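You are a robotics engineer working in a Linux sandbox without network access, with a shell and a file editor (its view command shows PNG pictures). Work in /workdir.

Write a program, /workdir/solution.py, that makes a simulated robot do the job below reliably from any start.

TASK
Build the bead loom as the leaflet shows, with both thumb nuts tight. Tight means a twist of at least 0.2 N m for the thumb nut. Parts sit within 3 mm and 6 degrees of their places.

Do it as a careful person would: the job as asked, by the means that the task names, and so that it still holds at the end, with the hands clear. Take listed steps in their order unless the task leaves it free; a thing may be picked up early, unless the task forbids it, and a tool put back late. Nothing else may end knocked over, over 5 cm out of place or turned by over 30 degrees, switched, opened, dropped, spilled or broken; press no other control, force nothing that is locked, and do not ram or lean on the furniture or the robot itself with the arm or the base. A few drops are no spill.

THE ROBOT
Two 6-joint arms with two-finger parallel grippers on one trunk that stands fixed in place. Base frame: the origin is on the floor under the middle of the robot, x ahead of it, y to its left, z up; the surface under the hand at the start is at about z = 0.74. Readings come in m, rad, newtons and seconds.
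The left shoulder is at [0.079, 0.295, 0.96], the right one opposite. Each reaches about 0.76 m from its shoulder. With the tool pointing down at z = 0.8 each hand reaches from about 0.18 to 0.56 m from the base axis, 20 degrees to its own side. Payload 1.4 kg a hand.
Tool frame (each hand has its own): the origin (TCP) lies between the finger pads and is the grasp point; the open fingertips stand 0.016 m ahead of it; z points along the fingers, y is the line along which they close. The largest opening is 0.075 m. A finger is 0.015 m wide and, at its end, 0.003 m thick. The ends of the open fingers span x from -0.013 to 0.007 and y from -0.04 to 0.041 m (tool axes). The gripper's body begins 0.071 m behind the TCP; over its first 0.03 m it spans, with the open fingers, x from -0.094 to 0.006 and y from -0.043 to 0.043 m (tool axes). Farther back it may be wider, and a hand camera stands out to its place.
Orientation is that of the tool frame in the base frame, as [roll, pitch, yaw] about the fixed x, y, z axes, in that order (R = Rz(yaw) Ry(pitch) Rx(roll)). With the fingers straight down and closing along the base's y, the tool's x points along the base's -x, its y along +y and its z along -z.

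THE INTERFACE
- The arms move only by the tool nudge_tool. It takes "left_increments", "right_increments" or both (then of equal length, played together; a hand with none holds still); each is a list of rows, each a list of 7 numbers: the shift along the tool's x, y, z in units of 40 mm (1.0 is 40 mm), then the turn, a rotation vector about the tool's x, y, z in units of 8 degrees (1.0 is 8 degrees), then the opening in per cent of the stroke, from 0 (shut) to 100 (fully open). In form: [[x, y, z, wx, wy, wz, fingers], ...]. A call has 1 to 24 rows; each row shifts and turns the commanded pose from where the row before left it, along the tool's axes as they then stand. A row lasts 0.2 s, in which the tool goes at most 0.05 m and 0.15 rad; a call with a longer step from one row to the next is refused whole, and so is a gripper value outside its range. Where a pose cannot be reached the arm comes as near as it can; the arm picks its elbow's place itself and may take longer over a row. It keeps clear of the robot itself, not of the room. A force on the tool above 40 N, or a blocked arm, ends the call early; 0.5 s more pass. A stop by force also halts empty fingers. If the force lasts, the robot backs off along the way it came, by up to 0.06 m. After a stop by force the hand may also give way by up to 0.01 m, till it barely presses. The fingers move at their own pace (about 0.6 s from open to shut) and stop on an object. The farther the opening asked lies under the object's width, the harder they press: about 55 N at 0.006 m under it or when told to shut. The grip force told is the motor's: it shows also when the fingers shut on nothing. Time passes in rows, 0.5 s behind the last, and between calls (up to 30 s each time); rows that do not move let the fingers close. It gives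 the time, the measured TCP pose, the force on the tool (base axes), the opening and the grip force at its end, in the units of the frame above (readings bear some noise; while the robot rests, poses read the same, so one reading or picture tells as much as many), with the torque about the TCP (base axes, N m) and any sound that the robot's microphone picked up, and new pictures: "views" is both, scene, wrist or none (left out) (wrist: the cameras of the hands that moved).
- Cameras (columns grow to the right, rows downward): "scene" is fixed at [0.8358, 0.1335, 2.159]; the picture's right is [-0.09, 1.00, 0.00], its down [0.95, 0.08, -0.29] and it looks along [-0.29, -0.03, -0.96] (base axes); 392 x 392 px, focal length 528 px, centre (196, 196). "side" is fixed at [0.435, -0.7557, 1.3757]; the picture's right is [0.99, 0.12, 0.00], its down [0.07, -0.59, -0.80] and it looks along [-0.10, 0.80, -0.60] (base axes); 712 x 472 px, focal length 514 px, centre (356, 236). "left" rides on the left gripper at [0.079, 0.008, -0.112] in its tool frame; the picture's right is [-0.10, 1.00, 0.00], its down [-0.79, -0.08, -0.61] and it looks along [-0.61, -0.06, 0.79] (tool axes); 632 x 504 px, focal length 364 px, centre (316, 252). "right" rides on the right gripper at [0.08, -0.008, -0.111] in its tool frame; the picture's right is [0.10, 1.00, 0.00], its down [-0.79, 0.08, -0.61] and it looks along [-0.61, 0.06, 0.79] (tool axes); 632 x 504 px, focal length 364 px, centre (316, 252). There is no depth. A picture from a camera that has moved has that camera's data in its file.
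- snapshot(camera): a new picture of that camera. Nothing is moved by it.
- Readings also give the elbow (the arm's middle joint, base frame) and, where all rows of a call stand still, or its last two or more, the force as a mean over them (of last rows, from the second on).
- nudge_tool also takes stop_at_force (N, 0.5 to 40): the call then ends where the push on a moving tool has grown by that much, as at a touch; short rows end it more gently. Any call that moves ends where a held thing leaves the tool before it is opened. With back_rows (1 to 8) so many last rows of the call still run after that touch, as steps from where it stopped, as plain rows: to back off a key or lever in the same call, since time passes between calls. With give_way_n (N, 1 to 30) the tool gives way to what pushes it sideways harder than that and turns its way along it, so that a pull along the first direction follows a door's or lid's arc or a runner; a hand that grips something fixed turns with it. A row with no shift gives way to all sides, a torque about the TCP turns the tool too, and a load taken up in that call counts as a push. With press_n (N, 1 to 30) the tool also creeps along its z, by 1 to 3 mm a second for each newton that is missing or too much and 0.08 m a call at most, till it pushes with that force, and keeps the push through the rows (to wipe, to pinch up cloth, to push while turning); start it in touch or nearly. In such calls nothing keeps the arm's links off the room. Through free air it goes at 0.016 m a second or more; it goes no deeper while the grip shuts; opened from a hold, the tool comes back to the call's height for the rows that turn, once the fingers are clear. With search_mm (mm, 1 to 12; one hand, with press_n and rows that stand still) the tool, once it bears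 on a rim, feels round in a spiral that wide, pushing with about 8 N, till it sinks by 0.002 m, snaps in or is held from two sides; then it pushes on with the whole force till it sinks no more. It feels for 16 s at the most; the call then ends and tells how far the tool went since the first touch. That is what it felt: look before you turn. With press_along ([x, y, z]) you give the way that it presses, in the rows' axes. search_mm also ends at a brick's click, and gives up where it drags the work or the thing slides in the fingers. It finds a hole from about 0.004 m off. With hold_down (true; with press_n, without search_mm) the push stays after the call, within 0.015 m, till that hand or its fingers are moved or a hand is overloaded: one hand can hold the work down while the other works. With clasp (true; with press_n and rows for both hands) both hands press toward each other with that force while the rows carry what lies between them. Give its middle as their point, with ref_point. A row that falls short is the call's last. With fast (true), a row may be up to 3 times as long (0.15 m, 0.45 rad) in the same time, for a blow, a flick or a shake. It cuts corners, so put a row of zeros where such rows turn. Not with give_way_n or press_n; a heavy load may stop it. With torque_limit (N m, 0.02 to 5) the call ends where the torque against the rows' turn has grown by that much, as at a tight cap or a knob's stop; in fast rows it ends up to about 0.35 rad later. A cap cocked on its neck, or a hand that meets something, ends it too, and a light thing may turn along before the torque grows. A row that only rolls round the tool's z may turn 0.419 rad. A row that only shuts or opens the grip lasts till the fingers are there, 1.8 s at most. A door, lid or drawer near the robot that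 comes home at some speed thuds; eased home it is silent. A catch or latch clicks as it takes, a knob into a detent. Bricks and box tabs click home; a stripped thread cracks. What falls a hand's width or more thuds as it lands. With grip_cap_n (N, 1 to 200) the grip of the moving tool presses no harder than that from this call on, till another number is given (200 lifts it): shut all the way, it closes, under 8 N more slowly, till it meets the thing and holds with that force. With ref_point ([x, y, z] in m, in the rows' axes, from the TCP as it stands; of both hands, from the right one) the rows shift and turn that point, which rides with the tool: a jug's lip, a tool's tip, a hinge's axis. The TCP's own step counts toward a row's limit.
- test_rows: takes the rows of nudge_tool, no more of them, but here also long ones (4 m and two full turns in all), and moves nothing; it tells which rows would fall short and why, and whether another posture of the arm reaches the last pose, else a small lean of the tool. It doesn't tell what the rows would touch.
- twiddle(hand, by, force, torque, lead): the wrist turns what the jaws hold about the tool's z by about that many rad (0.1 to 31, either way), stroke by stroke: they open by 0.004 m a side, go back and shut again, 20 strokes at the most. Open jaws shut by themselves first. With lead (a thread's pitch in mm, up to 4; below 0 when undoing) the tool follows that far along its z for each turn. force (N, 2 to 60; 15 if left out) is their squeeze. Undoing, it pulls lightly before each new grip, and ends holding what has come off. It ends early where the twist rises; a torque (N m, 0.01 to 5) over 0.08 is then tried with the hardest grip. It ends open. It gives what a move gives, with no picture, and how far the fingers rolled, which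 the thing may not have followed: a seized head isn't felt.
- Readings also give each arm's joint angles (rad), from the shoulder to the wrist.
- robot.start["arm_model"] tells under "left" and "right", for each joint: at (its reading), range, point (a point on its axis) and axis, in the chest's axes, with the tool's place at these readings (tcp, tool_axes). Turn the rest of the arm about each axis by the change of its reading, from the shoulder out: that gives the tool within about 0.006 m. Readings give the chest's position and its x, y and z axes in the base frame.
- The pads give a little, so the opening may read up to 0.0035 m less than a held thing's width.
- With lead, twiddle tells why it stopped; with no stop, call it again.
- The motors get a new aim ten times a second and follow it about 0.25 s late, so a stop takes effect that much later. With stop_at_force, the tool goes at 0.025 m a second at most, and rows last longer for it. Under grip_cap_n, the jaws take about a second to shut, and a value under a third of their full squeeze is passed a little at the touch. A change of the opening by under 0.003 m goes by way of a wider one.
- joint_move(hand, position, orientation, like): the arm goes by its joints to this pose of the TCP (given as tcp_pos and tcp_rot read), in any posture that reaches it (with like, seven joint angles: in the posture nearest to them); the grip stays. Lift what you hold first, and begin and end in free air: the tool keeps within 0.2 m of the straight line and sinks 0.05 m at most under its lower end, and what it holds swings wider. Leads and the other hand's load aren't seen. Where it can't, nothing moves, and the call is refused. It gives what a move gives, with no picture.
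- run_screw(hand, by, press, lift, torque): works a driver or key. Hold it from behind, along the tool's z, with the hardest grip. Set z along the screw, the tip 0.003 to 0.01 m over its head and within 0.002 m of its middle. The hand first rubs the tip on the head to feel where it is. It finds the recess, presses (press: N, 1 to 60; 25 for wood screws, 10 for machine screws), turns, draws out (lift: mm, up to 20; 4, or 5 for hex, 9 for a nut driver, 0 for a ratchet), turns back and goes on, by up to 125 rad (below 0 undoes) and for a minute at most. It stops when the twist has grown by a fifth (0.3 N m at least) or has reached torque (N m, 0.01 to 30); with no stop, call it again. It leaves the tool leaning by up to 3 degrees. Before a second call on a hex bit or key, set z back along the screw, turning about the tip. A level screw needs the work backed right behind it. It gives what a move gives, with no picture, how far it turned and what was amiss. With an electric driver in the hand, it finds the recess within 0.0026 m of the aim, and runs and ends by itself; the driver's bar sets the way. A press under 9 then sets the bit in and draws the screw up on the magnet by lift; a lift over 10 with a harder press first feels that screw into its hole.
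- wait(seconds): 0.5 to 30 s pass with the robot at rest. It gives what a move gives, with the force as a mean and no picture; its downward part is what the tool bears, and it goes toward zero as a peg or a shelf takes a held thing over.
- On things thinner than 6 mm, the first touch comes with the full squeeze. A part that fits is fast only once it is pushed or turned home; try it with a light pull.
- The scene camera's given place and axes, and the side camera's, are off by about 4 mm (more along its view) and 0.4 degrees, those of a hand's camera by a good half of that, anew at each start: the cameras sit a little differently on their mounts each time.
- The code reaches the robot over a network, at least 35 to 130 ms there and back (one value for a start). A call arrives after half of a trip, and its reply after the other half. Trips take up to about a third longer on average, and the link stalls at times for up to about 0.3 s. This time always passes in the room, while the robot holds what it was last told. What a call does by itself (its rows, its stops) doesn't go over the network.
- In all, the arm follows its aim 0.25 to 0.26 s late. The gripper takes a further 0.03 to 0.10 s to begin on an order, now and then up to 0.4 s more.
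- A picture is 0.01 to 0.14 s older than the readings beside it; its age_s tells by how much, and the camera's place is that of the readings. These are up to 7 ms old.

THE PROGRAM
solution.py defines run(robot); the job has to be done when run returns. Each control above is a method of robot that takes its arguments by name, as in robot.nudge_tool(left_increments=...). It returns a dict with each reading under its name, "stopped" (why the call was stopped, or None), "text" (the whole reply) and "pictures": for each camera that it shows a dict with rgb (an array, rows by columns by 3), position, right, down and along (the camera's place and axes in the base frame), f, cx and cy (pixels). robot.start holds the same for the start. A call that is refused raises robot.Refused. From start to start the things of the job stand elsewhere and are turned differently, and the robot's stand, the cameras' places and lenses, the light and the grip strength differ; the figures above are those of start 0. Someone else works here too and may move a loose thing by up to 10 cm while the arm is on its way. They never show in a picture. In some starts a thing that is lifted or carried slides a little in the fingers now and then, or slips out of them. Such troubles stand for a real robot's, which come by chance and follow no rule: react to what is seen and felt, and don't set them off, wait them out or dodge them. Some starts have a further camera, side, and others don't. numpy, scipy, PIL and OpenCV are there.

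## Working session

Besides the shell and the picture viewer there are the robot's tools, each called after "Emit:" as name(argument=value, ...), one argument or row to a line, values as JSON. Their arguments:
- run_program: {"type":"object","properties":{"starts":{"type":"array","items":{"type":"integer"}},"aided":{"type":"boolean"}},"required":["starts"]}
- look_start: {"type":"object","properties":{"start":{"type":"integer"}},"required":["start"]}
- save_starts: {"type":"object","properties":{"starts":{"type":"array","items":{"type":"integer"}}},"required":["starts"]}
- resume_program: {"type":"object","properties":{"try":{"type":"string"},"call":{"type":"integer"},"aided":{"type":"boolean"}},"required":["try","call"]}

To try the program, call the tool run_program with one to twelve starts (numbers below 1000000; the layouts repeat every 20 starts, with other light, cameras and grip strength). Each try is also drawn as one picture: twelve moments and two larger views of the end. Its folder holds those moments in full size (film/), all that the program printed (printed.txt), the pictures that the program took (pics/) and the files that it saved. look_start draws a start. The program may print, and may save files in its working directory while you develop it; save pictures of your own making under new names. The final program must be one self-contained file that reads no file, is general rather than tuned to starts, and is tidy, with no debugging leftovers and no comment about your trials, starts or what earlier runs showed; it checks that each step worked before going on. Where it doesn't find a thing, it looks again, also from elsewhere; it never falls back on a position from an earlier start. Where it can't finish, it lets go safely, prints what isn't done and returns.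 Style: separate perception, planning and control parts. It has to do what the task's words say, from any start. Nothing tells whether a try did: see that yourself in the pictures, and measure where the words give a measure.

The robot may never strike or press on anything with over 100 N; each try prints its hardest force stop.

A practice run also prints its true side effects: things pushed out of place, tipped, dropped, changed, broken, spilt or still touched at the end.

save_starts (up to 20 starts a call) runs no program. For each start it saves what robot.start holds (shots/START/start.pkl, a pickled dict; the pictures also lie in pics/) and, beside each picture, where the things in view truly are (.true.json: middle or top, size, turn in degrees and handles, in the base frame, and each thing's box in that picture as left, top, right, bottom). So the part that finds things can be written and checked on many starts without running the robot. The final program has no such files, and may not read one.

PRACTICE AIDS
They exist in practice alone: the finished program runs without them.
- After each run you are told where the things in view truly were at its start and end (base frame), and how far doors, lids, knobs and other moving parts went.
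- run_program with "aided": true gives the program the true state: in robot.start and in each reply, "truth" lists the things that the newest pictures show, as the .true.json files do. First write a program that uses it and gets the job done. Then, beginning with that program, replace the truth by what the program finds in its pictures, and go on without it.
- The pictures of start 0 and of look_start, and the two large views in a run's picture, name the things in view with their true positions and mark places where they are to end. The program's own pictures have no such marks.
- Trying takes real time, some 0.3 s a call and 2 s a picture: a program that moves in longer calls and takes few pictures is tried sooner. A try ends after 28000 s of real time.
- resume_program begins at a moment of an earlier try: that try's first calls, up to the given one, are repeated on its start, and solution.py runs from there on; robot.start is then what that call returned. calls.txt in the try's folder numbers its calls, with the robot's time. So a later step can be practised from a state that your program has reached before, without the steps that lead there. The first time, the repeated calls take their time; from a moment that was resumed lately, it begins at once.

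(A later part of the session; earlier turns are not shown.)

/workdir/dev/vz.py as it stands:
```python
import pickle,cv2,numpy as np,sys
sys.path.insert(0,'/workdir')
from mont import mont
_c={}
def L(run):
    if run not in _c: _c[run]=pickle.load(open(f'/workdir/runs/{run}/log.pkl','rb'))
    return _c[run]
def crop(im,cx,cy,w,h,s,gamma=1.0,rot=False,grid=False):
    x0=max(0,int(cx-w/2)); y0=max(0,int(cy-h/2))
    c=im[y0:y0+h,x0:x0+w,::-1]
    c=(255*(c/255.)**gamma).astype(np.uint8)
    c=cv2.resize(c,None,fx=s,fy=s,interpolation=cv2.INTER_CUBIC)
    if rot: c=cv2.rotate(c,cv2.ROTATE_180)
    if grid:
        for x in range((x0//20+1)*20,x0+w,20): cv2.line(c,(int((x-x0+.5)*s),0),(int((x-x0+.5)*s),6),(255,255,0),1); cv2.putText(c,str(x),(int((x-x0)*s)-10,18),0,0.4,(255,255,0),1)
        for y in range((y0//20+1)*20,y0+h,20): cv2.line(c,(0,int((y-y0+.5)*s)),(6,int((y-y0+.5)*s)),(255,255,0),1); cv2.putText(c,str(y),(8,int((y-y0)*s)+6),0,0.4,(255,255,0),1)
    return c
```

```bash
cd /workdir; cat src/p4*.py src/p6*.py
```

```text
@dataclass(eq=False)
class Kind:
    name: str
    shape: Shape
    axis: np.ndarray = None  # the axis of a round part, about which it looks the same

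    def __post_init__(self):
        corners = np.vstack(self.shape.corners)
        self.hull = corners[ConvexHull(corners).vertices]
        self.middle, self.half = (corners.max(0) + corners.min(0)) / 2, np.ptp(corners, axis=0) / 2
        self.radius = norm(corners - self.middle).max()


BASE, STAND, REST = Kind("base", base_shape()), Kind("stand", stand_shape()), Kind("rest", rest_shape())
CHEEK, BAR, LEAFLET = Kind("cheek", cheek_shape()), Kind("bar", bar_shape()), Kind("leaflet", leaflet_shape())
ROLLER, REED, NUT = Kind("roller", roller_shape(), X), Kind("reed", reed_shape(), X), Kind("nut", nut_shape(), Z)
TEAL, RED = Kind("teal spool", spool_shape(), Z), Kind("red spool", spool_shape(), Z)


class Body(Frame):
    """A thing on the table, in another thing or in a hand."""

    def __init__(self, estimates, kind):
        super().__init__(estimates, None, SAME, np.zeros((6, 6)))
        self.kind, self.known, self.slack = kind, False, np.zeros((6, 6))

    def put(self, parent, local, cov, slack, axes=SAME):
        """Sets the pose anew. cov is its uncertainty and slack how it may be moved, both in these axes."""
        convert = adjoint(axes)
        if self.kind.axis is not None:
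            convert[3:] -= np.outer(self.kind.axis, self.kind.axis @ convert[3:])
        self.parent, self.local, self.known = parent, local, True
        self.slack = convert @ slack @ convert.T
        self.filter.loosen(self, convert @ cov @ convert.T, keep=0)

    def put_on_table(self, pose):
        level = pose_of(pose[:3, :3].T, 0)
        self.put(None, pose, spread(6, 6, 0.2, 0.05, 0.05, 5), spread(8, 8, 0, 0, 0, 6), level)


class World:
    """All that is known about the hands and the things, kept up to date from pictures."""

    GOOD_FIT = 0.42

    def __init__(self):
        self.filter = Filter()
        self.hands = {name: Hand(self.filter, name) for name in SIDES}
        self.bodies = []

    def add(self, kind):
        self.bodies.append(Body(self.filter, kind))
        return self.bodies[-1]

    def solids(self, view, pose, kind, without=()):
        """The convex solids, in the camera's frame, that may hide a thing of this kind at this pose."""
        back = inverse(view.camera.pose)
        target, shapes = carry(back @ pose, kind.middle), []
        for body in self.bodies:
            if body.known and body not in without:
                middle = carry(back @ body.pose, body.kind.middle)
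                nearest = target * np.clip(middle @ target / (target @ target), 0, 1)
                if norm(middle - nearest) < body.kind.radius + kind.radius:
                    shapes.append((body.kind.shape, body.pose))
        if view.camera.parent:
            shapes += view.camera.parent.parts()
        return [planes @ inverse(back @ place) for shape, place in shapes for planes in shape.planes]

    def relation(self, view, frame):
        """A frame's pose as the camera sees it, the Jacobian of its twist and that twist's covariance."""
        jacobian = adjoint(inverse(frame.pose)) @ (frame.jacobian() - view.camera.jacobian())
        return inverse(view.camera.pose) @ frame.pose, jacobian, jacobian @ self.filter.cov @ jacobian.T

    def absorb(self, view, frame, match, doubt):
        """Updates the filter with a match whose twist is, beyond its noise, uncertain by doubt."""
        soften = np.linalg.inv(np.eye(6) + match.information @ doubt)
        self.filter.update(self.relation(view, frame)[1], soften @ match.information, soften @ match.pull)

    def track(self, view, body, others=None):
        """Fits a body near where it is expected. Returns the match, or None if it is out of sight."""
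        shape = body.kind.shape
        others = others or self.solids(view, body.pose, body.kind, [body])
        pose, _, prior = self.relation(view, body)
        pixel = norm(pose[:3, 3]) / view.focal
        doubt = spread(*[0.4 * pixel] * 3, *[0.25 * pixel / body.kind.radius / DEG] * 3)
        match = view.match(shape, pose, others, prior + doubt)
        if match and match.score < 0.85:
            moved = view.match(shape, pose, others, prior + doubt + body.slack)
            if moved and moved.score > max(match.score + 0.08, self.GOOD_FIT + 0.08):
                self.filter.loosen(body, body.slack)
                match = moved
        if not match or match.score < self.GOOD_FIT:
            return match
        jump = norm(match.twist[:3]) + norm(match.twist[3:]) * body.kind.radius
        if jump > 8:
            self.absorb(view, body, match, doubt + spread(*[jump / 30] * 3, *[jump / 30 / body.kind.radius / DEG] * 3))
            pose, _, prior = self.relation(view, body)
            match = view.match(shape, pose, others, prior + 4 * doubt)
        if match:
            self.absorb(view, body, match, doubt)
        return match

    def observe(self, view, first=()):
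        """Tracks all known bodies in a picture, the named and the large ones first. Returns their matches."""
        known = sorted((body for body in self.bodies if body.known), key=lambda body: -body.kind.radius)
        return {body: self.track(view, body) for body in [*first] + [body for body in known if body not in first]}

    def take(self, body, hand):
        """Hands a body to the fingers that have shut on it."""
        local = inverse(hand.pose) @ body.pose
        body.put(hand, local, spread(1.5, 1.2, 1.5, 1.5, 2, 1.5), spread(4, 0.3, 4, 1, 8, 1), inverse(local))

    def seat(self, body, holder, local):
        """Records that a body sits in another, with a little play."""
        body.put(holder, local, spread(0.4, 0.4, 0.3, 1, 0.5, 1), spread(2, 2, 3, 3, 3, 3))

    def calibrate(self, view):
        """Finds how the camera sits on its hand from the outline of the open fingers."""
        hand = view.camera.parent
        pose, _, prior = self.relation(view, hand)
        match = view.match(hand.JAWS, pose, [], prior)
        if match and match.score > 0.7:
            self.absorb(view, hand, match, spread(0.5, 0.3, 0.7, 2, 2, 2))
        return match


# ==================================================================================================
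# Planning: where the parts go, how they are grasped and along which way they are carried
# ==================================================================================================

Seat = namedtuple("Seat", "kind local depth")  # a pose on the base, and the height over it of the first touch
Grasp = namedtuple("Grasp", "tool width depth cost")  # the tool's pose on the part, and the height that frees it
Plan = namedtuple("Plan", "cost hand body grasp gap")


def seats(base_pose):
    """The places of all parts in the order of the leaflet; far cheeks come before near ones."""
    left, far = np.sign(base_pose[1, 0]), np.sign(base_pose[0, 1])
    ends, across = (left, -left), turn(Z, np.pi / 2)

    def at(end, x, y, z):
        return shift(end * x, y, BASE_TOP + z) @ turn(Z, np.pi * (end < 0))

    return ([Seat(CHEEK, at(end, MORTISE_X, row * MORTISE_Y, 0), TENON) for end in ends for row in (far, -far)]
            + [Seat(BAR, at(end, STUD_X, 0, TAIL) @ across, STUD_TOP - BASE_TOP - TAIL) for end in ends]
            + [Seat(NUT, at(end, STUD_X, 0, TAIL + BAR_HEIGHT + THREAD), NUT_HEIGHT - THREAD) for end in ends]
            + [Seat(ROLLER, at(end, MORTISE_X + 21.1, 0, 33.7) @ across, 25.0) for end in ends]
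            + [Seat(REED, at(end, MORTISE_X - 15, 0, 60.8) @ across, 17.0) for end in ends]
            + [Seat(kind, at(end, PEG_X, 0, 0), PEG_TOP - BASE_TOP) for kind, end in zip((TEAL, RED), ends)])


def grasp_at(point, heading, tilt, width, top, cost=0.0):
    """The fingertips reach down to this point of a part whose top is at that height."""
    tips = 8 * np.cos(tilt * DEG) + 6.5 * abs(np.sin(tilt * DEG))
    tool = shift(*point) @ turn(Z, heading * DEG) @ shift(z=tips) @ aim(0, tilt) @ shift(-0.5, 0, -8)
    return Grasp(tool, width, top - point[2], cost + ((tilt - 15) / 25) ** 2)


TILTS = (0, 10, 20, 30, 40)
NUT_OPENING, THREAD = 36.0, 6.5
GRASPS = {
    CHEEK: [grasp_at((-15, 0, 52), heading, tilt, 30, 72) for heading in (90, -90) for tilt in TILTS]
    + [grasp_at((-12, 0, 42), heading, tilt, 12, 72, 1.5) for heading in (0, 180) for tilt in TILTS],
    BAR: [grasp_at((x, 0, 2), 0, tilt, 22, BAR_HEIGHT, abs(x) / 30) for x in (-14, -7, 0, 7) for tilt in TILTS],
    ROLLER: [grasp_at((x, 0, -8), 0, tilt, 22, 11, abs(x) / 20) for x in (-10, 0, 10) for tilt in TILTS],
    REED: [grasp_at((x, 0, -8), 0, tilt, 11.5, 6, abs(x) / 20) for x in (-10, 0, 10) for tilt in TILTS],
    NUT: [grasp_at((0, 0, 3), 0, tilt, 26, NUT_HEIGHT) for tilt in TILTS],
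    TEAL: [grasp_at((0, 0, 17), 0, tilt, 34, 36) for tilt in TILTS],
}
GRASPS[RED] = GRASPS[TEAL]


def like_poses(kind, pose):
    """The poses, turned about the part's z, in which it looks the same."""
    count = 1 if kind is CHEEK else 24 if kind.axis is Z else 2
    return np.array([pose @ turn(Z, 2 * np.pi * k / count) for k in range(count)])


def gripper_points(opening):
    """Points on the fingers, the palm and the camera, in the tool's frame."""
    points = []
    for z in (16, 12, 8, 3, -2, -8, -15, -22, -30, -38, -46, -54, -62):
        low, thick = (np.interp(-z, -FINGER[:, 0], column) for column in FINGER.T[1:])
        for x in np.linspace(low, FINGER_BACK, 3 + int(-low / 9)):
            points += [(x, side * (opening / 2 + y), z) for side in (1, -1) for y in (0, thick)]
    for spans in (PALM, CAMERA_BOX):
        points += itertools.product(*(np.linspace(*span, count) for span, count in zip(spans, (7, 7, 2))))
    return np.array(points, float)


def clearance(world, tools, points, without):
    """For each tool pose, how far points that ride with it stay from the table and the things."""
    points = points @ tools[:, :3, :3].transpose(0, 2, 1) + tools[:, None, :3, 3]
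    gaps = np.minimum(points[..., 2] - TABLE + 7, 30)
    for body in world.bodies:
        if body.known and body not in without:
            local, solids = carry(inverse(body.pose), points), body.kind.shape.planes
            near = (np.abs(local - body.kind.middle) < body.kind.half + 30).all(-1)
            planes, starts = np.vstack(solids), np.cumsum([0] + [len(solid) for solid in solids[:-1]])
            distances = np.maximum.reduceat(local[near] @ planes[:, :3].T + planes[:, 3], starts, axis=1)
            gaps[near] = np.minimum(gaps[near], distances.min(1, initial=30))
    return gaps.min(1)


def crowding(gaps):
    return np.where(gaps > 1, (np.maximum(9 - gaps, 0) / 3) ** 2, np.inf)


def strain(hand, tools):
    """How awkward each tool pose is for the arm; infinite where it is out of reach."""
    q = hand.parent.true_angles(tools) - hand.parent.terms[:6]
    margin = np.minimum(q - JOINT_LOW, JOINT_HIGH - q).min(-1)
    bend = q[..., 2] - np.arctan2(FOREARM[1], FOREARM[0])
    cost = (np.maximum(0.9 - bend, 0) / 0.3) ** 2 + (np.maximum(0.4 - margin, 0) / 0.15) ** 2
    cost += 0.1 * q[..., 5] ** 2 + 2 * (q[..., 4] - np.pi / 2) ** 2
    return np.where((margin > 0.08) & (bend > 0.3), cost, np.inf)


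def pose_costs(hand, tools, rise):
    return (strain(hand, tools) + strain(hand, shift(z=rise) @ tools)) / 2


def choose_pick(world, bodies, target, depth):
    """The best hand, part and grasp for bringing one of these parts to the target pose, or None."""
    plans = []
    for body in bodies:
        starts, ends = like_poses(body.kind, body.pose), like_poses(body.kind, target)
        for grasp in GRASPS[body.kind]:
            placing = crowding(clearance(world, ends @ grasp.tool, gripper_points(grasp.width + 6), [body]))
            for gap in (8, 5):
                picking = crowding(np.minimum(gap, clearance(world, starts @ grasp.tool,
                                                             gripper_points(grasp.width + 2 * gap), [body])))
                for hand in world.hands.values():
                    first = picking + pose_costs(hand, starts @ grasp.tool, grasp.depth + 25)
                    last = placing + pose_costs(hand, ends @ grasp.tool, depth + 20)
                    turned = grasp._replace(tool=inverse(body.pose) @ starts[first.argmin()] @ grasp.tool)
                    plans.append(Plan(grasp.cost + first.min() + last.min(), hand, body, turned, gap))
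    return min((plan for plan in plans if np.isfinite(plan.cost)), key=lambda plan: plan.cost, default=None)


def choose_place(world, body, target, depth):
    """The best of the like poses at the target for a part in a hand, or None."""
    hand, ends = body.parent, like_poses(body.kind, target)
    tools = ends @ inverse(body.local)
    costs = pose_costs(hand, tools, depth + 20)
    costs += crowding(np.maximum(clearance(world, tools, gripper_points(hand.width + 6), [body]), 1.1))
    return ends[costs.argmin()] if np.isfinite(costs.min()) else None


def nut_tool(axis, heading, tilt):
    """The tool's pose on a nut that is anywhere on the thread over this seat."""
    return axis @ grasp_at((0, 0, 6), heading, tilt, 26, NUT_HEIGHT).tool


def choose_strokes(world, nut, axis):
    """The hand, the tilt and the run of headings for the widest clockwise stroke on a nut, or None."""
    headings, strokes = np.arange(300, 59, -5), []
    for tilt in (0, 10, 15, 20, 25):
        tools = np.array([nut_tool(axis, heading, tilt) for heading in headings])
        free = clearance(world, tools, gripper_points(NUT_OPENING), [nut]) > 2.5
        for hand in world.hands.values():
            costs = pose_costs(hand, tools, 15)
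            for usable, run in itertools.groupby(range(len(tools)), (free & (costs < 4)).__getitem__):
                run = list(run)
                if usable and len(run) > 9:
                    strokes.append((min(len(run), 30) - 4 * costs[run].mean(), hand, tilt, headings[run[:37]]))
    return max(strokes, key=lambda stroke: stroke[0])[1:] if strokes else None


def within_reach(hand, tool):
    """The pose, drawn toward the shoulder as far as the arm needs."""
    inward = unit((shoulder(hand.side) - tool[:3, 3]) * [1, 1, 0])
    tools = np.array([shift(*inward * step) @ tool for step in np.arange(0, 200, 2)])
    return tools[np.isfinite(strain(hand, tools)).argmax()]


def between(first, last, count):
    """Poses along the straight way from one pose to another, the first left out."""
    twist = to_twist(inverse(first) @ last)
    return [first @ from_twist(twist * k / count) for k in range(1, count + 1)]


def route(world, hand, goal):
    """Joint readings, one set a row, that lead up, across at the lowest safe height and down to the goal."""
    held = [body for body in world.bodies if body.known and body.parent is hand]
    points = np.vstack([gripper_points(hand.width)] + [carry(body.local, body.kind.hull) for body in held])
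    best = None
    for height in np.arange(40, 260, 30):
        tops = [shift(z=max(0, TABLE + height - carry(pose, points)[:, 2].min())) @ pose for pose in (hand.pose, goal)]
        up, down = ([hand.readings_at(within_reach(hand, pose))
                     for pose in [end] + between(end, top, int(np.ceil((top - end)[2, 3] / 25)))]
                    for end, top in zip((hand.pose, goal), tops))
        fractions = np.linspace(0, 1, 2 + int(np.abs(down[-1] - up[-1]).max() / 0.075))[1:, None]
        across = up[-1] + (down[-1] - up[-1]) * (fractions - 0.1 * np.sin(2 * np.pi * fractions))
        tools = np.array([hand.pose_at(q) for q in [up[-1], *across]])
        gap = clearance(world, tools, points, held).min()
        if best is None or gap > best[0] + 3:
            best = gap, np.array([*up[1:], *across, *down[-2::-1]])
        if gap >= 25:
            break
    return best[1]
```

```bash
cd /workdir; cat src/p7*.py src/p8*.py
```

```text
# ==================================================================================================
# Control: one soft arm
# ==================================================================================================

class Arm:
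    """Moves an arm along joint paths, with its command ahead of each joint by that joint's friction."""

    FRICTION = np.array([7, 23, 13, 14, 13, 13]) / 1000
    RUN_UP = np.array([12, 12, 12, 15, 15, 15]) / 1000

    def __init__(self, robot, hand):
        self.robot, self.hand, self.name = robot, hand, hand.name
        self.leads = {way: way * self.FRICTION for way in (1, -1)}
        self.opening, self.command, self.drive = FULL_OPENING, None, np.zeros(6)
        self.read(robot.start)

    def read(self, reply):
        self.reply = reply
        rotation = Rotation.from_euler("xyz", reply[self.name + "_tcp_rot"]).as_matrix()
        self.readings = joint_angles(self.hand.side, pose_of(rotation, np.array(reply[self.name + "_tcp_pos"]) * 1000))
        if self.command is not None:
            self.drive = np.clip((self.command - self.readings) / self.FRICTION, -1, 1)
        self.hand.read(self.readings, self.drive, 1000 * reply[self.name + "_width"])

    def jump(self, q):
        """A move by the robot's own planner, after which the command is known exactly."""
        pose = tool_pose(self.hand.side, q)
        reply = self.robot.joint_move(hand=self.name, position=(pose[:3, 3] / 1000).tolist(),
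                                      orientation=Rotation.from_matrix(pose[:3, :3]).as_euler("xyz").tolist())
        self.command = q
        self.read(reply)

    def rows(self, commands, stride):
        rows, pose = [], tool_pose(self.hand.side, self.command)
        for command in commands:
            goal = tool_pose(self.hand.side, command)
            twist = to_twist(inverse(pose) @ goal)
            for step in between(pose, goal, 1 + int(max(norm(twist[:3]) / 48, norm(twist[3:]) / 0.145) / stride)):
                twist, pose = to_twist(inverse(pose) @ step), step
                rows.append([*twist[:3] / 40, *twist[3:] / (8 * DEG), 100 * self.opening / FULL_OPENING])
        return np.array(rows).tolist()

    def play(self, commands, look=False, **options):
        """Sends joint commands, one set a row. Returns False if the robot stopped on the way."""
        rows = self.rows(commands, 3 if options.get("fast") else 1)
        for start in range(0, len(rows), 24):
            views = "wrist" if look and start + 24 >= len(rows) else "none"
            reply = self.robot.nudge_tool(**{self.name + "_increments": rows[start:start + 24]}, views=views, **options)
            if reply["stopped"]:
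                break
        self.command = commands[-1]
        self.read(reply)
        if reply["stopped"]:
            self.command = self.readings
        return not reply["stopped"]

    def wrench(self):
        return np.r_[self.reply[self.name + "_wrist_force"], self.reply[self.name + "_wrist_torque"]]

    def follow(self, path, look=False, opening=None, **options):
        """Sets the fingers, passes through joint readings, one set a row, and comes to rest at the last."""
        pause = [] if opening is None else [self.command]
        self.opening = self.opening if opening is None else opening
        steps = np.diff([self.readings, *path], axis=0)
        leads = np.where(steps > 0, self.leads[1], self.leads[-1])
        commands = path + np.where(np.abs(steps) > 0.0008, leads, (self.leads[1] + self.leads[-1]) / 2)
        return self.play([*pause, *commands, commands[-1]], look, **options)

    def line(self, goal, pace):
        count = 1 + int(norm(goal[:3, 3] - self.hand.pose[:3, 3]) / pace)
        return np.array([self.hand.readings_at(pose, self.drive) for pose in between(self.hand.pose, goal, count)])

    def glide(self, goal, pace=5.0, look=False):
        """Moves the tool straight to the goal, by pace millimetres a row."""
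        return self.follow(self.line(goal, pace), look)

    def settle(self, goal, start):
        """Comes to the goal by way of the start, with every joint in steady motion, and looks."""
        first = self.hand.readings_at(start)
        way = np.where(self.hand.readings_at(goal) > first, 1, -1)
        last = self.hand.readings_at(goal, way)
        first = last - way * np.maximum(way * (last - first), self.RUN_UP)
        back = np.linspace(self.readings, first, 3 + int(np.abs(first - self.readings).max() / 0.03))[1:]
        if self.follow(np.vstack([back, np.linspace(first, last, 4)[1:]]), look=True):
            for sign, leads in self.leads.items():
                leads += 0.6 * (way == sign) * np.clip(self.command - self.readings - leads, -0.01, 0.01)

    def wiggle(self, goal, radius):
        """Pulls the tool round the goal in a growing spiral, so that a part on a rim slides into its hole."""
        angles = np.arange(1, 19) * 60 * DEG
        radii = np.linspace(0.25, 1, len(angles)) * radius
        poses = [shift(r * np.cos(a), r * np.sin(a)) @ goal for r, a in zip(radii, angles)] + [goal]
        self.follow(np.array([self.hand.readings_at(pose) for pose in poses]), look=True)

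    def set_opening(self, opening, look=False):
        """Opens or shuts the fingers, with no load left in the joints."""
        self.opening = float(np.clip(opening, 0, FULL_OPENING))
        self.play([self.command] * 2, look)

    def relax(self):
        self.follow(np.array([self.readings]))


# ==================================================================================================
# The job
# ==================================================================================================

class Trouble(Exception):
    """A step did not work as planned."""


class Job:
    def __init__(self, robot):
        self.robot, self.world = robot, World()
        self.arms = {hand: Arm(robot, hand) for hand in self.world.hands.values()}
        self.base, self.placed = None, {}

    def see(self, arm, first=()):
        """Updates the world from the arm's newest picture, beginning with the bodies named."""
        pictures = arm.reply["pictures"] or self.robot.snapshot(camera=arm.name)["pictures"]
        self.view = View(pictures[arm.name], arm.hand.camera)
        return self.world.observe(self.view, first)

    def travel(self, arm, goal, look=True):
        arm.follow(route(self.world, arm.hand, goal), look)

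    def park(self, arm):
        goal = parking_pose(arm.hand.side)
        if norm(arm.hand.pose[:3, 3] - goal[:3, 3]) > 40:
            self.travel(arm, goal, look=False)

    def aim_at(self, arm, goal, run_up, point, tolerance, bodies):
        """Brings the tool to goal(), as seen, until a point of its frame is within tolerance sideways."""
        for attempt in range(5):
            arm.settle(goal(), shift(*run_up) @ goal())
            self.see(arm, bodies)
            miss = carry(arm.hand.pose, point) - carry(goal(), point)
            turned = norm(to_twist(inverse(goal()) @ arm.hand.pose)[3:])
            self.note("aim", miss, turned / DEG)
            if norm(miss[:2]) < tolerance * (1 + 0.2 * attempt) and abs(miss[2]) < 3 and turned < 1.5 * DEG:
                break

    def note(self, *words):
        pass

    def pick(self, plan):
        arm, body, grasp = self.arms[plan.hand], plan.body, plan.grasp
        holder = [body.parent] if body.parent else []

        def above(height):
            return shift(z=height) @ body.pose @ grasp.tool

        arm.opening = min(grasp.width + 2 * plan.gap, FULL_OPENING)
        self.travel(arm, above(grasp.depth + 35))
        self.see(arm, holder + [body])
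        self.aim_at(arm, lambda: above(grasp.depth + 5), 10 * Z, 8 * Z, 1.5, holder + [body])
        arm.glide(above(0), look=True)
        self.see(arm, holder + [body])
        self.note("at grasp", to_twist(inverse(above(0)) @ arm.hand.pose))
        arm.relax()
        arm.set_opening(0)
        if abs(arm.hand.width - grasp.width + 1) > 3.5:
            raise Trouble(f"the fingers closed to {arm.hand.width:.0f} mm on a {body.kind.name}")
        self.world.take(body, arm.hand)
        arm.glide(shift(z=22) @ arm.hand.pose, look=True)
        self.see(arm, [body])
        self.note("in hand", to_twist(grasp.tool @ body.local))

    def insert(self, body, seat):
        arm, base = self.arms[body.parent], self.base
        local = inverse(base.pose) @ choose_place(self.world, body, base.pose @ seat.local, seat.depth)

        def above(height):
            return base.pose @ shift(z=height) @ local @ inverse(body.local)

        inward = base.pose[:3, 0] * -np.sign(local[0, 3]) * (8 if body.kind is BAR else 0)
        tip = carry(body.local, Z * (-TENON if body.kind is CHEEK else 0))
        self.travel(arm, shift(*2 * inward) @ above(seat.depth + 20))
        self.see(arm, [base, body])

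        def height():
            self.see(arm, [base, body])
            self.note("at", to_twist(inverse(base.pose @ local) @ body.pose) * [1, 1, 1, 57, 57, 57], arm.wrench()[:3])
            return (inverse(base.pose @ local) @ body.pose)[2, 3]

        for attempt in range(3):
            self.aim_at(arm, lambda: above(seat.depth + 3.5), 10 * Z + inward, tip, 1.1, [base, body])
            now, stuck = seat.depth + 3.5, 0
            while now > 1.5 and stuck < 3:
                aim, before = max(min(now - 11, now * 2 - 2 * seat.depth), -6), now
                if stuck:
                    self.note("wiggle")
                    arm.wiggle(above(now - 8), 4 + 3 * stuck)
                else:
                    arm.glide(above(aim), pace=4, look=True)
                now = height()
                stuck = (stuck + 1) * (now > before - 3 if stuck else now > max(aim, 0) + 4)
            if now <= 1.5:
                break
        else:
            raise Trouble(f"a {body.kind.name} does not go into its place")
        arm.relax()
        arm.set_opening(arm.hand.width + 9)
        self.world.seat(body, base, local)
        arm.glide(shift(z=30) @ arm.hand.pose, pace=8, look=True)
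        self.see(arm, [base])

    def tighten(self, nut, seat):
        base, local = self.base, shift(z=-THREAD) @ seat.local
        hand, tilt, headings = choose_strokes(self.world, nut, base.pose @ local)
        arm = self.use(hand)
        self.note("strokes", hand.name, tilt, headings[0], headings[-1])

        def at(heading):
            return nut_tool(base.pose @ local, heading, tilt)

        def arc(first, last):
            return np.array([hand.readings_at(at(h)) for h in np.linspace(first, last, 2 + abs(last - first) // 15)[1:]])

        arm.opening, first, last = NUT_OPENING, headings[0], headings[-1]
        middle = headings[len(headings) // 2]
        self.travel(arm, shift(z=35) @ at(middle))
        self.see(arm, [base])
        self.aim_at(arm, lambda: shift(z=18) @ at(middle), 10 * Z, 8 * Z, 1.5, [base])
        arm.glide(at(middle))
        arm.follow(arc(middle, first), look=True)
        for stroke in range(int(2500 / (first - last)) + 1):
            self.see(arm, [base, nut])
            self.note("stroke", (hand.pose - at(first))[:3, 3], (inverse(base.pose @ local) @ nut.pose)[:3, 3], arm.reply.get("truth"))
            ok = arm.follow(arc(first, last), opening=0, fast=True, grip_cap_n=8)
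            self.note("   end", (hand.pose - at(last))[:3, 3], arm.wrench() * [1, 1, 1, 100, 100, 100])
            nut.put(base, shift(z=max(0, THREAD - (stroke + 1) * (first - last) / 360)) @ local, spread(0.3, 0.3, 1.5, 0.5, 0.5, 0), spread(0, 0, 3, 0, 0, 0))
            arm.follow(arc(last, first), look=True, opening=NUT_OPENING, fast=True)
            if not ok:
                break
        self.see(arm, [base, nut])
        arm.follow(arc(first, middle + 20), look=True)
        self.see(arm, [base, nut])
        arm.follow(np.array([arm.readings]), opening=0, grip_cap_n=200)
        before = base.pose
        for k in range(1, 20):
            arm.follow(np.array([hand.readings_at(at(middle + 20 - 2.5 * k))]), look=True)
            self.see(arm, [base])
            spun = to_twist(inverse(before) @ base.pose)[5] / DEG
            self.note("step", 2.5 * k, arm.wrench() * [1, 1, 1, 100, 100, 100], (arm.command - arm.readings) * 1000, spun, arm.reply.get("truth"))
            if arm.wrench()[5] > 0.6 or spun < -3:
                break
        arm.relax()
        arm.set_opening(NUT_OPENING)
        arm.glide(shift(z=30) @ arm.hand.pose, pace=8, look=True)
        self.see(arm, [base])

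    def use(self, hand):
        for other, arm in self.arms.items():
            if other is not hand:
                self.park(arm)
        return self.arms[hand]

    def fit(self, seat):
        free = [body for body in self.world.bodies if body.kind is seat.kind and body.parent is not self.base]
        plan = choose_pick(self.world, free, self.base.pose @ seat.local, seat.depth)
        if not plan:
            raise Trouble(f"no {seat.kind.name} can be brought to its place")
        self.note("plan", seat.kind.name, plan.hand.name, plan.cost, plan.gap, plan.grasp.width)
        self.use(plan.hand)
        self.pick(plan)
        self.insert(plan.body, seat)
        return plan.body


def parking_pose(side):
    return shift(230, 500 * side, 1000) @ aim(45 * side, 0)
```

```bash
cd /workdir; cat dev/harness.py dev/off.py dev/lg.py dev/m.py dev/t10.py dev/t14.py dev/build.py; cat solution.py
```

```text
import os; os.environ['OMP_NUM_THREADS']='1'; os.environ['OPENBLAS_NUM_THREADS']='1'
import sys; sys.path.insert(0,'/workdir/dev'); sys.path.insert(0,'/workdir')
import loom, json, time, pickle, traceback, re, copy
from loom import *
import models
cv2.setNumThreads(1)
np.set_printoptions(precision=1,suppress=True,linewidth=200)
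KINDS={k.name:k for k in vars(loom).values() if isinstance(k,Kind)}
def mm(M): M=M.copy(); M[:3,3]*=1000; return M
def truth(s):
    th=json.load(open(f'/workdir/shots/{s%20}/pics/000_scene.true.json'))['things']
    out=[(n,mm(M)) for n,M in models.truth_poses(th)]
    sp=[t['name'].replace(' thread','') for t in th if 'spool' in t['name']]
    return [(sp.pop(0) if n=='spool' else n,M) for n,M in out]
def overlay(w,view,s=1,jaws=False):
    im=cv2.resize(np.clip(view.image[:,:,::-1],0,255).astype(np.uint8),None,fx=s,fy=s,interpolation=cv2.INTER_CUBIC)
    back=inverse(view.camera.pose)
    items=[(b.kind.shape,b.pose,w.solids(view,b.pose,b.kind,[b])) for b in w.bodies if b.known]
    if jaws: items.append((Hand.JAWS,view.camera.parent.pose,[]))
    for sh,P,so in items:
        for p in view.samples(sh,back@P,so).pixels: cv2.circle(im,tuple(int(v) for v in ((p+.5)*s-.5)*16),16 if s>1.5 else 10,(0,255,0),-1,cv2.LINE_AA,4)
    return im
class Spy:
    "wraps the robot: logs every call"
    def __init__(s,robot): s.r=robot; s.start=robot.start; s.Refused=robot.Refused; s.n=0; s.log=[]; s.out=open('log.txt','w',buffering=1); s.clock=0
    def say(s,*a):
        f=lambda x:'%.2f'%x if isinstance(x,float) else [(t['name'][-4:],t['centre'],t['yaw']) for t in x if 'base' in t['name'] or 'nut' in t['name'] and t['centre'][2]>.77] if isinstance(x,list) and x and isinstance(x[0],dict) else x
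        print('[%d %.0fs]'%(s.n,s.clock),*map(f,a),file=s.out)
    def __getattr__(s,name):
        if name.startswith('__'): raise AttributeError(name)
        def call(**k):
            r=getattr(s.r,name)(**k); s.n+=1; s.clock=r.get('clock',s.clock)
            s.log.append((s.n,name,k,{a:b for a,b in r.items() if a!='pictures'}))
            t=r['text']; odd=[l for l in t.split('\n') if not re.match(r'^(clock|left_|right_|chest|truth)',l) and l.strip()]
            if r.get('stopped') or name in('twiddle','test_rows') or re.search('short|reach|meet|sound|heard|click|thud',t): s.say('!!',name,r.get('stopped'),'|',' '.join(odd)[:420])
            return r
        return call
def init_truth(job,s):
    w=job.world; tr=truth(s); bs=[]
    for n,M in tr:
        b=w.add(KINDS[n]); b.put_on_table(M); bs.append(b)
        if n=='base': job.base=b
    for b in bs:
        hk={'cheek':'stand','roller':'rest','reed':'rest'}.get(b.kind.name)
        if hk:
            h=min((c for c in bs if c.kind.name==hk),key=lambda c:norm(c.pose[:3,3]-b.pose[:3,3]))
            b.put(h,inverse(h.pose)@b.pose,spread(1,1,.5,1,1,1),spread(3,3,3,3,3,3))
def instrument(spy):
    os.makedirs('ov',exist_ok=True)
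    Job.note=lambda self,*a: spy.say(*a)
    see=Job.see; spy.views=[]; spy.moves=[]
    def see2(self,arm,first=()):
        before=arm.hand.pose; m=see(self,arm,first)
        cv2.imwrite('ov/%03d.jpg'%spy.n,overlay(self.world,self.view,1.5),[1,85])
        spy.say('   see',arm.name[0],' '.join('%s %.2f/%d'%(b.kind.name[:5],m[b].score,m[b].count) if m.get(b) else b.kind.name[:5]+' -' for b in first),'| bad:',' '.join('%s %.2f/%d'%(b.kind.name[:5],x.score,x.count) for b,x in m.items() if x and x.score<.55 and b not in first),'| hand',to_twist(inverse(before)@arm.hand.pose)[:3])
        spy.views.append((spy.n,arm.name,arm.readings,arm.drive,arm.hand.pose,arm.hand.camera.pose,[(b.kind.name,b.pose) for b in self.world.bodies]))
        return m
    Job.see=see2
    play=Arm.play
    def play2(self,commands,*a,**k):
        q0,c0=self.readings,self.command; ok=play(self,commands,*a,**k)
        spy.moves.append((spy.n,self.name,sys._getframe(2).f_code.co_name,q0,c0,np.array(commands),self.readings,self.wrench(),self.hand.width)); return ok
    Arm.play=play2
def checkpoint(job,spy,tag):
    r=job.robot; job.robot=None; v=getattr(job,'view',None); job.view=None
    for a in job.arms.values(): a.robot=None; a.reply={**a.reply,'pictures':{}}
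    class P(pickle.Pickler):
        def persistent_id(s,o): return o.name if isinstance(o,Kind) else None
    P(open('ck_%03d.pkl'%spy.n,'wb')).dump(job); spy.say('checkpoint',tag)
    job.robot=r; job.view=v
    for a in job.arms.values(): a.robot=r
def restore(path,spy):
    class U(pickle.Unpickler):
        def persistent_load(s,n): return KINDS[n]
    job=U(open(path,'rb')).load(); job.robot=spy
    for a in job.arms.values(): a.robot=spy
    return job
def start_number(): return int(re.search(r'start(\d+)',os.getcwd()).group(1))
def wrap(body):
    def run(robot):
        spy=Spy(robot); instrument(spy); t=time.process_time()
        try: body(spy)
        except Exception: spy.say(traceback.format_exc()); print(traceback.format_exc()[-300:])
        spy.say('cpu',time.process_time()-t)
        pickle.dump(dict(calls=spy.log,views=spy.views,moves=spy.moves),open('log.pkl','wb'))
    return run
def begin(spy):
    job=Job(spy); init_truth(job,start_number())
    for arm in sorted(job.arms.values(),key=lambda a:-a.hand.side*a.hand.pose[1,3]): arm.jump(joint_angles(arm.hand.side,parking_pose(arm.hand.side)))
    for arm in job.arms.values():
        s=arm.hand.side
        for i,(x,y,z,hd,t) in enumerate([(340,130,1010,-10,15),(390,400,1010,5,25)]):
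            job.travel(arm,shift(x,y*s,z)@aim(hd*s,t))
            if i==0: job.world.calibrate(View(arm.reply['pictures'][arm.name],arm.hand.camera))
            job.see(arm,[job.base])
        job.park(arm)
    return job
exec(open('/workdir/dev/build.py').read())
from harness import *
from vz import L, crop, mont
def rd(r,h): return pose_of(Rotation.from_euler('xyz',r[h+'_tcp_rot']).as_matrix(),np.array(r[h+'_tcp_pos'])*1000)
import sys,re
run,lo,hi=sys.argv[1],int(sys.argv[2]),int(sys.argv[3]); pat=sys.argv[4] if len(sys.argv)>4 else '.'; w=int(sys.argv[5]) if len(sys.argv)>5 else 150
for l in open(f'/workdir/runs/{run}/log.txt'):
    m=re.match(r'\[(\d+) ',l)
    if m and lo<=int(m.group(1))<=hi and re.search(pat,l):
        l=re.sub(r'^\[(\d+) \d+s\]',r'\1',l); l=re.sub(r' +',' ',l.strip()); l=l.replace('[ ','[').replace(' ]',']').replace("nudge_tool ",'').replace('| bad: |','|')
        l=re.sub(r"\('base', \[[^]]*\], ([-\d.]+)\)",r'B\1',l); l=re.sub(r"\(' nut', \[[^]]*, 0\.(\d+)\], ([-\d.]+)\)",r'N\1:\2',l); l=re.sub(r'(\d)\.(?=[ \]])',r'\1',l)
        print(l[:w])
import sys,cv2,glob; sys.path.insert(0,'/workdir')
from mont import mont
# usage: m.py cols scale x0,y0,x1,y1 run:call ...
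cols=int(sys.argv[1]); s=float(sys.argv[2]); box=[int(v) for v in sys.argv[3].split(',')] if ',' in sys.argv[3] else None
ims=[]
for a in sys.argv[4:]:
    run,calls=a.split(':')
    for c in calls.split(','):
        f=glob.glob(f'/workdir/runs/{run}/ov/{int(c):03d}.jpg') if c.isdigit() else sorted(glob.glob(f'/workdir/runs/{run}/{c}*'))[-1:]
        im=cv2.imread(f[0])
        if box: im=im[box[1]:box[3],box[0]:box[2]]
        im=cv2.resize(im,None,fx=s,fy=s,interpolation=cv2.INTER_AREA if s<1 else cv2.INTER_CUBIC); cv2.putText(im,run+':'+c,(4,14),0,0.5,(255,0,255),1); ims.append(im)
mont(ims,cols,'/workdir/view/m.png')
from off import *
class R: pass
for s in range(20):
    r=R(); r.start=pickle.load(open(f'/workdir/shots/{s}/start.pkl','rb')); job=Job(r); init_truth(job,s); out=[]; t=time.time()
    for seat in seats(job.base.pose):
        free=[b for b in job.world.bodies if b.kind is seat.kind and b.parent is not job.base]
        p=choose_pick(job.world,free,job.base.pose@seat.local,seat.depth)
        out.append('%s%s%.1f'%(seat.kind.name[:2],p.hand.name[0].upper()+('f' if p.grasp.width==12 else ''),p.cost) if p else seat.kind.name[:2]+'---')
        job.world.seat(p.body if p else free[0],job.base,seat.local)
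    print(s,job.base.pose[:2,3].round(),' '.join(out),'%.1fs'%(time.time()-t))
from off import *
import glob,collections
def pic(run,n,h,off=0):
    f=glob.glob(f'/workdir/runs/{run}/pics/*_{h}.png'); return sorted(f)
def views(run):
    lg=L(run); fs={h:pic(run,0,h) for h in SIDES}; idx={h:1 if fs[h] and fs[h][0].split('/')[-1].startswith('000') else 0 for h in SIDES}; byn={}
    for n,name,k,r in lg['calls']:
        h=k.get('camera') if name=='snapshot' else [x for x in SIDES if x+'_increments' in k][0] if k.get('views')=='wrist' else None
        if h in SIDES and idx[h]<len(fs[h]): byn[n]=fs[h][idx[h]]; idx[h]+=1
    for v in lg['views']:
        if v[0] in byn:
            f=byn[v[0]]; p=json.load(open(f[:-4]+'.json')); p['rgb']=cv2.imread(f)[:,:,::-1]; yield v,p
if __name__=='__main__':
  res=collections.defaultdict(list)
  for run in ['015_start4','015_start7','015_start12','015_start14','015_start16']:
    for (n,h,q,d,H,C,bs),p in views(run):
        if n>320 or run.endswith('4') and 226<n<400: continue
        w=World(); hand=w.hands[h]; hand.width=40
        for k,M in bs: w.add(KINDS[k]).put_on_table(M)
        cam=Frame(w.filter,None,C,np.zeros((6,6))); v=None
        for b in w.bodies:
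            P=inverse(C)@b.pose; dist=norm(P[:3,3])
            if b.kind.name in('nut','bar','teal spool','red spool') and abs(b.pose[2,3]-740)<1 and dist<230:
                v=v or View(p,cam); sol=w.solids(v,b.pose,b.kind,[b])+[pl@inverse(inverse(C)@H@shift(y=s*20)) for s in(1,-1) for pl in Hand.FINGERS[s].planes]
                m=v.match(b.kind.shape,P,sol,spread(4,4,4,.1,.1,1))
                if m and m.count>60: res[b.kind.name[-5:]].append((unit(P[:3,3])@P[:3,:3]@m.twist[:3],m.score))
  for k,x in res.items(): x=np.array(x); print(k,len(x),'ray %.1f +- %.1f score %.2f'%(x[:,0].mean(),x[:,0].std(),x[:,1].mean()))
import glob
src=''.join(open(f).read() for f in sorted(glob.glob('/workdir/src/p*.py'))).rstrip()+'\n'
open('/workdir/dev/loom.py','w').write(src)
import sys; sys.path.insert(0,'/workdir/dev')
from harness import *
def body(spy):
    job=Job(spy); out=[]
    for arm in sorted(job.arms.values(),key=lambda a:-a.hand.side*a.hand.pose[1,3]): arm.jump(joint_angles(arm.hand.side,parking_pose(arm.hand.side)))
    arm=job.arms[job.world.hands['left']]; A=shift(350,250,1020)@aim(0,0); arm.jump(joint_angles(1,A))
    def row(a,b): t=to_twist(inverse(a)@b); return [*t[:3]/40,*t[3:]/(8*DEG),100]
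    for x,y,hd,t in [(x,y,hd,t) for y in (0,150,300,450,560) for x in (200,230,260,290) for hd,t in ((0,0),(0,25),(-70,10),(60,10))]:
        B=shift(x,y,1020)@aim(hd,t); C=shift(z=-270)@B
        r=spy.r.test_rows(left_increments=np.array([row(A,B),row(B,C)]).tolist()); out.append((x,y,hd,t,r['text']))
    pickle.dump(out,open('probe.pkl','wb'))
run=wrap(body)
```

View /workdir/start0/pics/000_side.png

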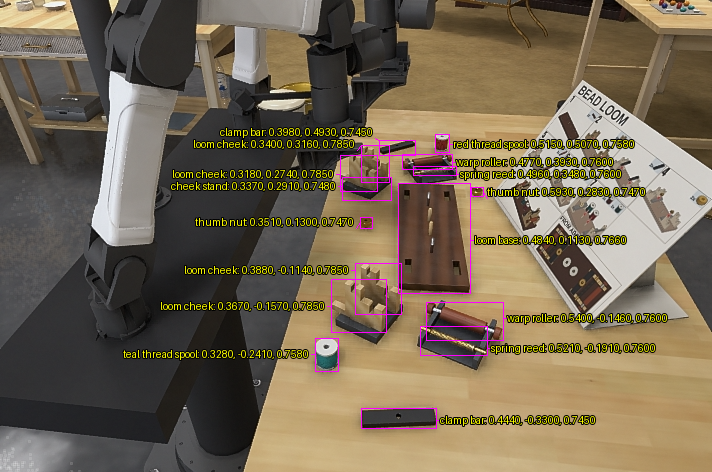

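View /workdir/start0/pics/000_scene.png

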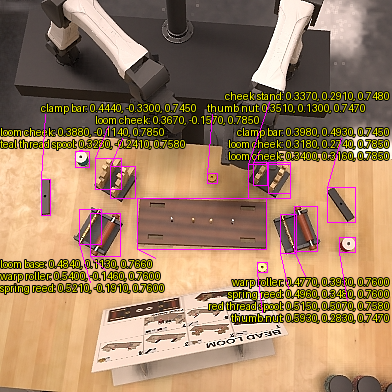

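```bash
cd /workdir; cat > dev/t15.py <<'E'
from off import *
pr=pickle.load(open('/workdir/runs/016_start12/probe.pkl','rb'))
print(pr[0][4][:900]); print('---'); print(pr[35][4][:900]); print('---');print(pr[-1][4][:500])
E
cd dev; python t15.py; python t10.py
```

```text
left hand would fall short: row 2 (row 2: the arm would meet the robot's body; short by 0.004 m and 0.0 rad; no clear posture reaches the last pose from here; it does with the tool turned by [-0.192, 0.192, 0.0] rad about the base axes)
---
left hand would fall short: row 2 (row 2: the arm would meet the robot's body; short by 0.127 m and 0.0 rad; no clear posture reaches the last pose from here; it does with the tool turned by [-0.14, 0.506, 0.07] rad about the base axes)
---
every row is in reach
0 [484. 113.] chL1.7 chL1.6 chR1.4 chL0.6 baL0.3 baR1.4 nuL0.2 nuL0.3 roL0.2 roR0.4 reL0.2 reR0.9 teL1.2 reL0.2 2.8s
1 [455.  99.] chL0.8 chL1.3 chL1.1 chL0.3 baL0.4 baR0.9 nuL0.9 nuR0.2 roL0.3 roR0.3 reL0.2 reR0.3 teL1.2 reL0.4 2.9s
2 [560. -43.] ch--- ch--- chR0.7 chR1.6 ba--- baR1.4 nuR3.7 nuL0.5 ro--- roR2.2 re--- reR2.1 teR1.4 reL1.5 2.8s
3 [515.  41.] chL1.2 chL0.5 ch--- chR3.6 baL0.4 baR0.8 nuL0.2 nuR3.4 roL0.7 roR0.2 reL0.5 reR0.4 teR1.1 re--- 2.7s
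4 [471.  48.] chL0.5 chL0.7 chR0.9 chR0.4 baL0.4 baR0.3 nuR1.9 nuL2.4 roL0.2 roR0.8 reL0.2 reR0.4 teR0.5 reL0.2 2.6s
5 [525.  19.] chL0.7 chL0.9 ch--- chL3.8 ba--- baR0.9 nuL0.2 nuR0.5 roL0.8 roR0.2 reL0.6 reR0.4 teR0.9 reL2.0 2.6s
6 [515.  35.] chL0.4 chL0.4 chR1.4 chR1.8 baL0.6 baR0.4 nuL0.2 nuR0.4 roL0.2 roR0.2 reL0.2 reR0.3 teR0.9 reL1.4 2.6s
7 [499.  -1.] chL1.9 chL1.5 chR0.7 chR0.4 baL0.7 baR0.3 nuL0.2 nuR0.2 roL0.2 roR0.2 reL0.2 reR0.2 teR0.5 reL2.7 2.7s
8 [522.  33.] chL1.7 chL0.8 ch--- chR2.5 baL0.6 baR0.5 nuL0.2 nuR0.5 roL0.9 roR0.8 reL0.3 reR0.5 teR1.1 reL1.7 2.7s
9 [458. -63.] chL0.9 chL0.5 chR0.5 chR0.5 baL0.5 baR0.6 nuL0.2 nuR0.2 roL0.2 roR0.2 reL0.2 reR0.3 teR0.2 reL1.7 2.5s
10 [480.  30.] chL0.6 chL0.5 chR0.7 chR0.5 baL0.4 baR0.8 nuL0.2 nuL1.1 roL0.2 roR0.2 reL0.2 reR0.2 teR0.5 reL0.2 2.6s
11 [487.  65.] chL0.7 chL0.5 chR1.2 chR0.4 baL0.8 baR0.8 nuL0.2 nu--- roL1.2 roR6.7 reL3.0 reR1.6 teR0.8 reL0.2 2.6s
12 [474.  84.] chL0.6 chL1.4 chL2.0 chL0.6 baL0.6 baR3.2 nuL0.2 nuR0.2 roL0.2 roR0.3 reL0.2 reR0.3 teR1.4 reL0.2 2.5s
13 [511. 115.] chL1.0 chL1.2 chL2.5 chR0.7 baL0.3 ba--- nuL0.5 nuR0.5 roL0.5 ro--- reL0.5 re--- teR1.9 reL0.3 2.7s
14 [511. -32.] chL1.2 chL0.4 chR0.6 chR0.3 baL0.4 baR0.5 nuL0.2 nuR0.2 roL0.2 roR0.2 reL0.3 reR0.2 teR0.5 reL2.4 2.8s
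15 [472. 120.] chL0.5 chL0.8 chR2.2 chR0.6 baL0.3 baL0.9 nuL0.2 nuR0.5 roL0.2 roR0.5 reL0.2 reR0.7 teR1.4 reL0.2 2.9s
16 [512.  65.] chL0.7 chL1.0 chR1.7 chL1.7 baL0.5 baR1.4 nuL0.2 nuR0.5 roL0.2 roR0.2 reL0.2 reR0.6 teL0.2 reL2.7 2.8s
17 [472.  47.] chL0.4 chL0.5 chR1.7 chR1.5 baL0.4 baR0.5 nuL0.2 nuR2.5 roL2.7 roR0.2 reL5.8 reR0.2 teR0.5 reL0.2 3.0s
18 [475. -10.] chL0.8 chL0.8 chR0.4 chR0.3 baL0.5 baR0.6 nuL0.2 nuR0.2 roL0.3 roR0.2 reL0.3 reR0.2 teR1.0 reL0.6 3.0s
19 [546. -33.] chL1.7 chL0.6 chR3.1 chR0.8 baR1.6 ba--- nuL0.2 nuR0.5 roL0.4 roR1.0 reL0.4 reR1.3 teR0.5 reL4.5 2.8s
```

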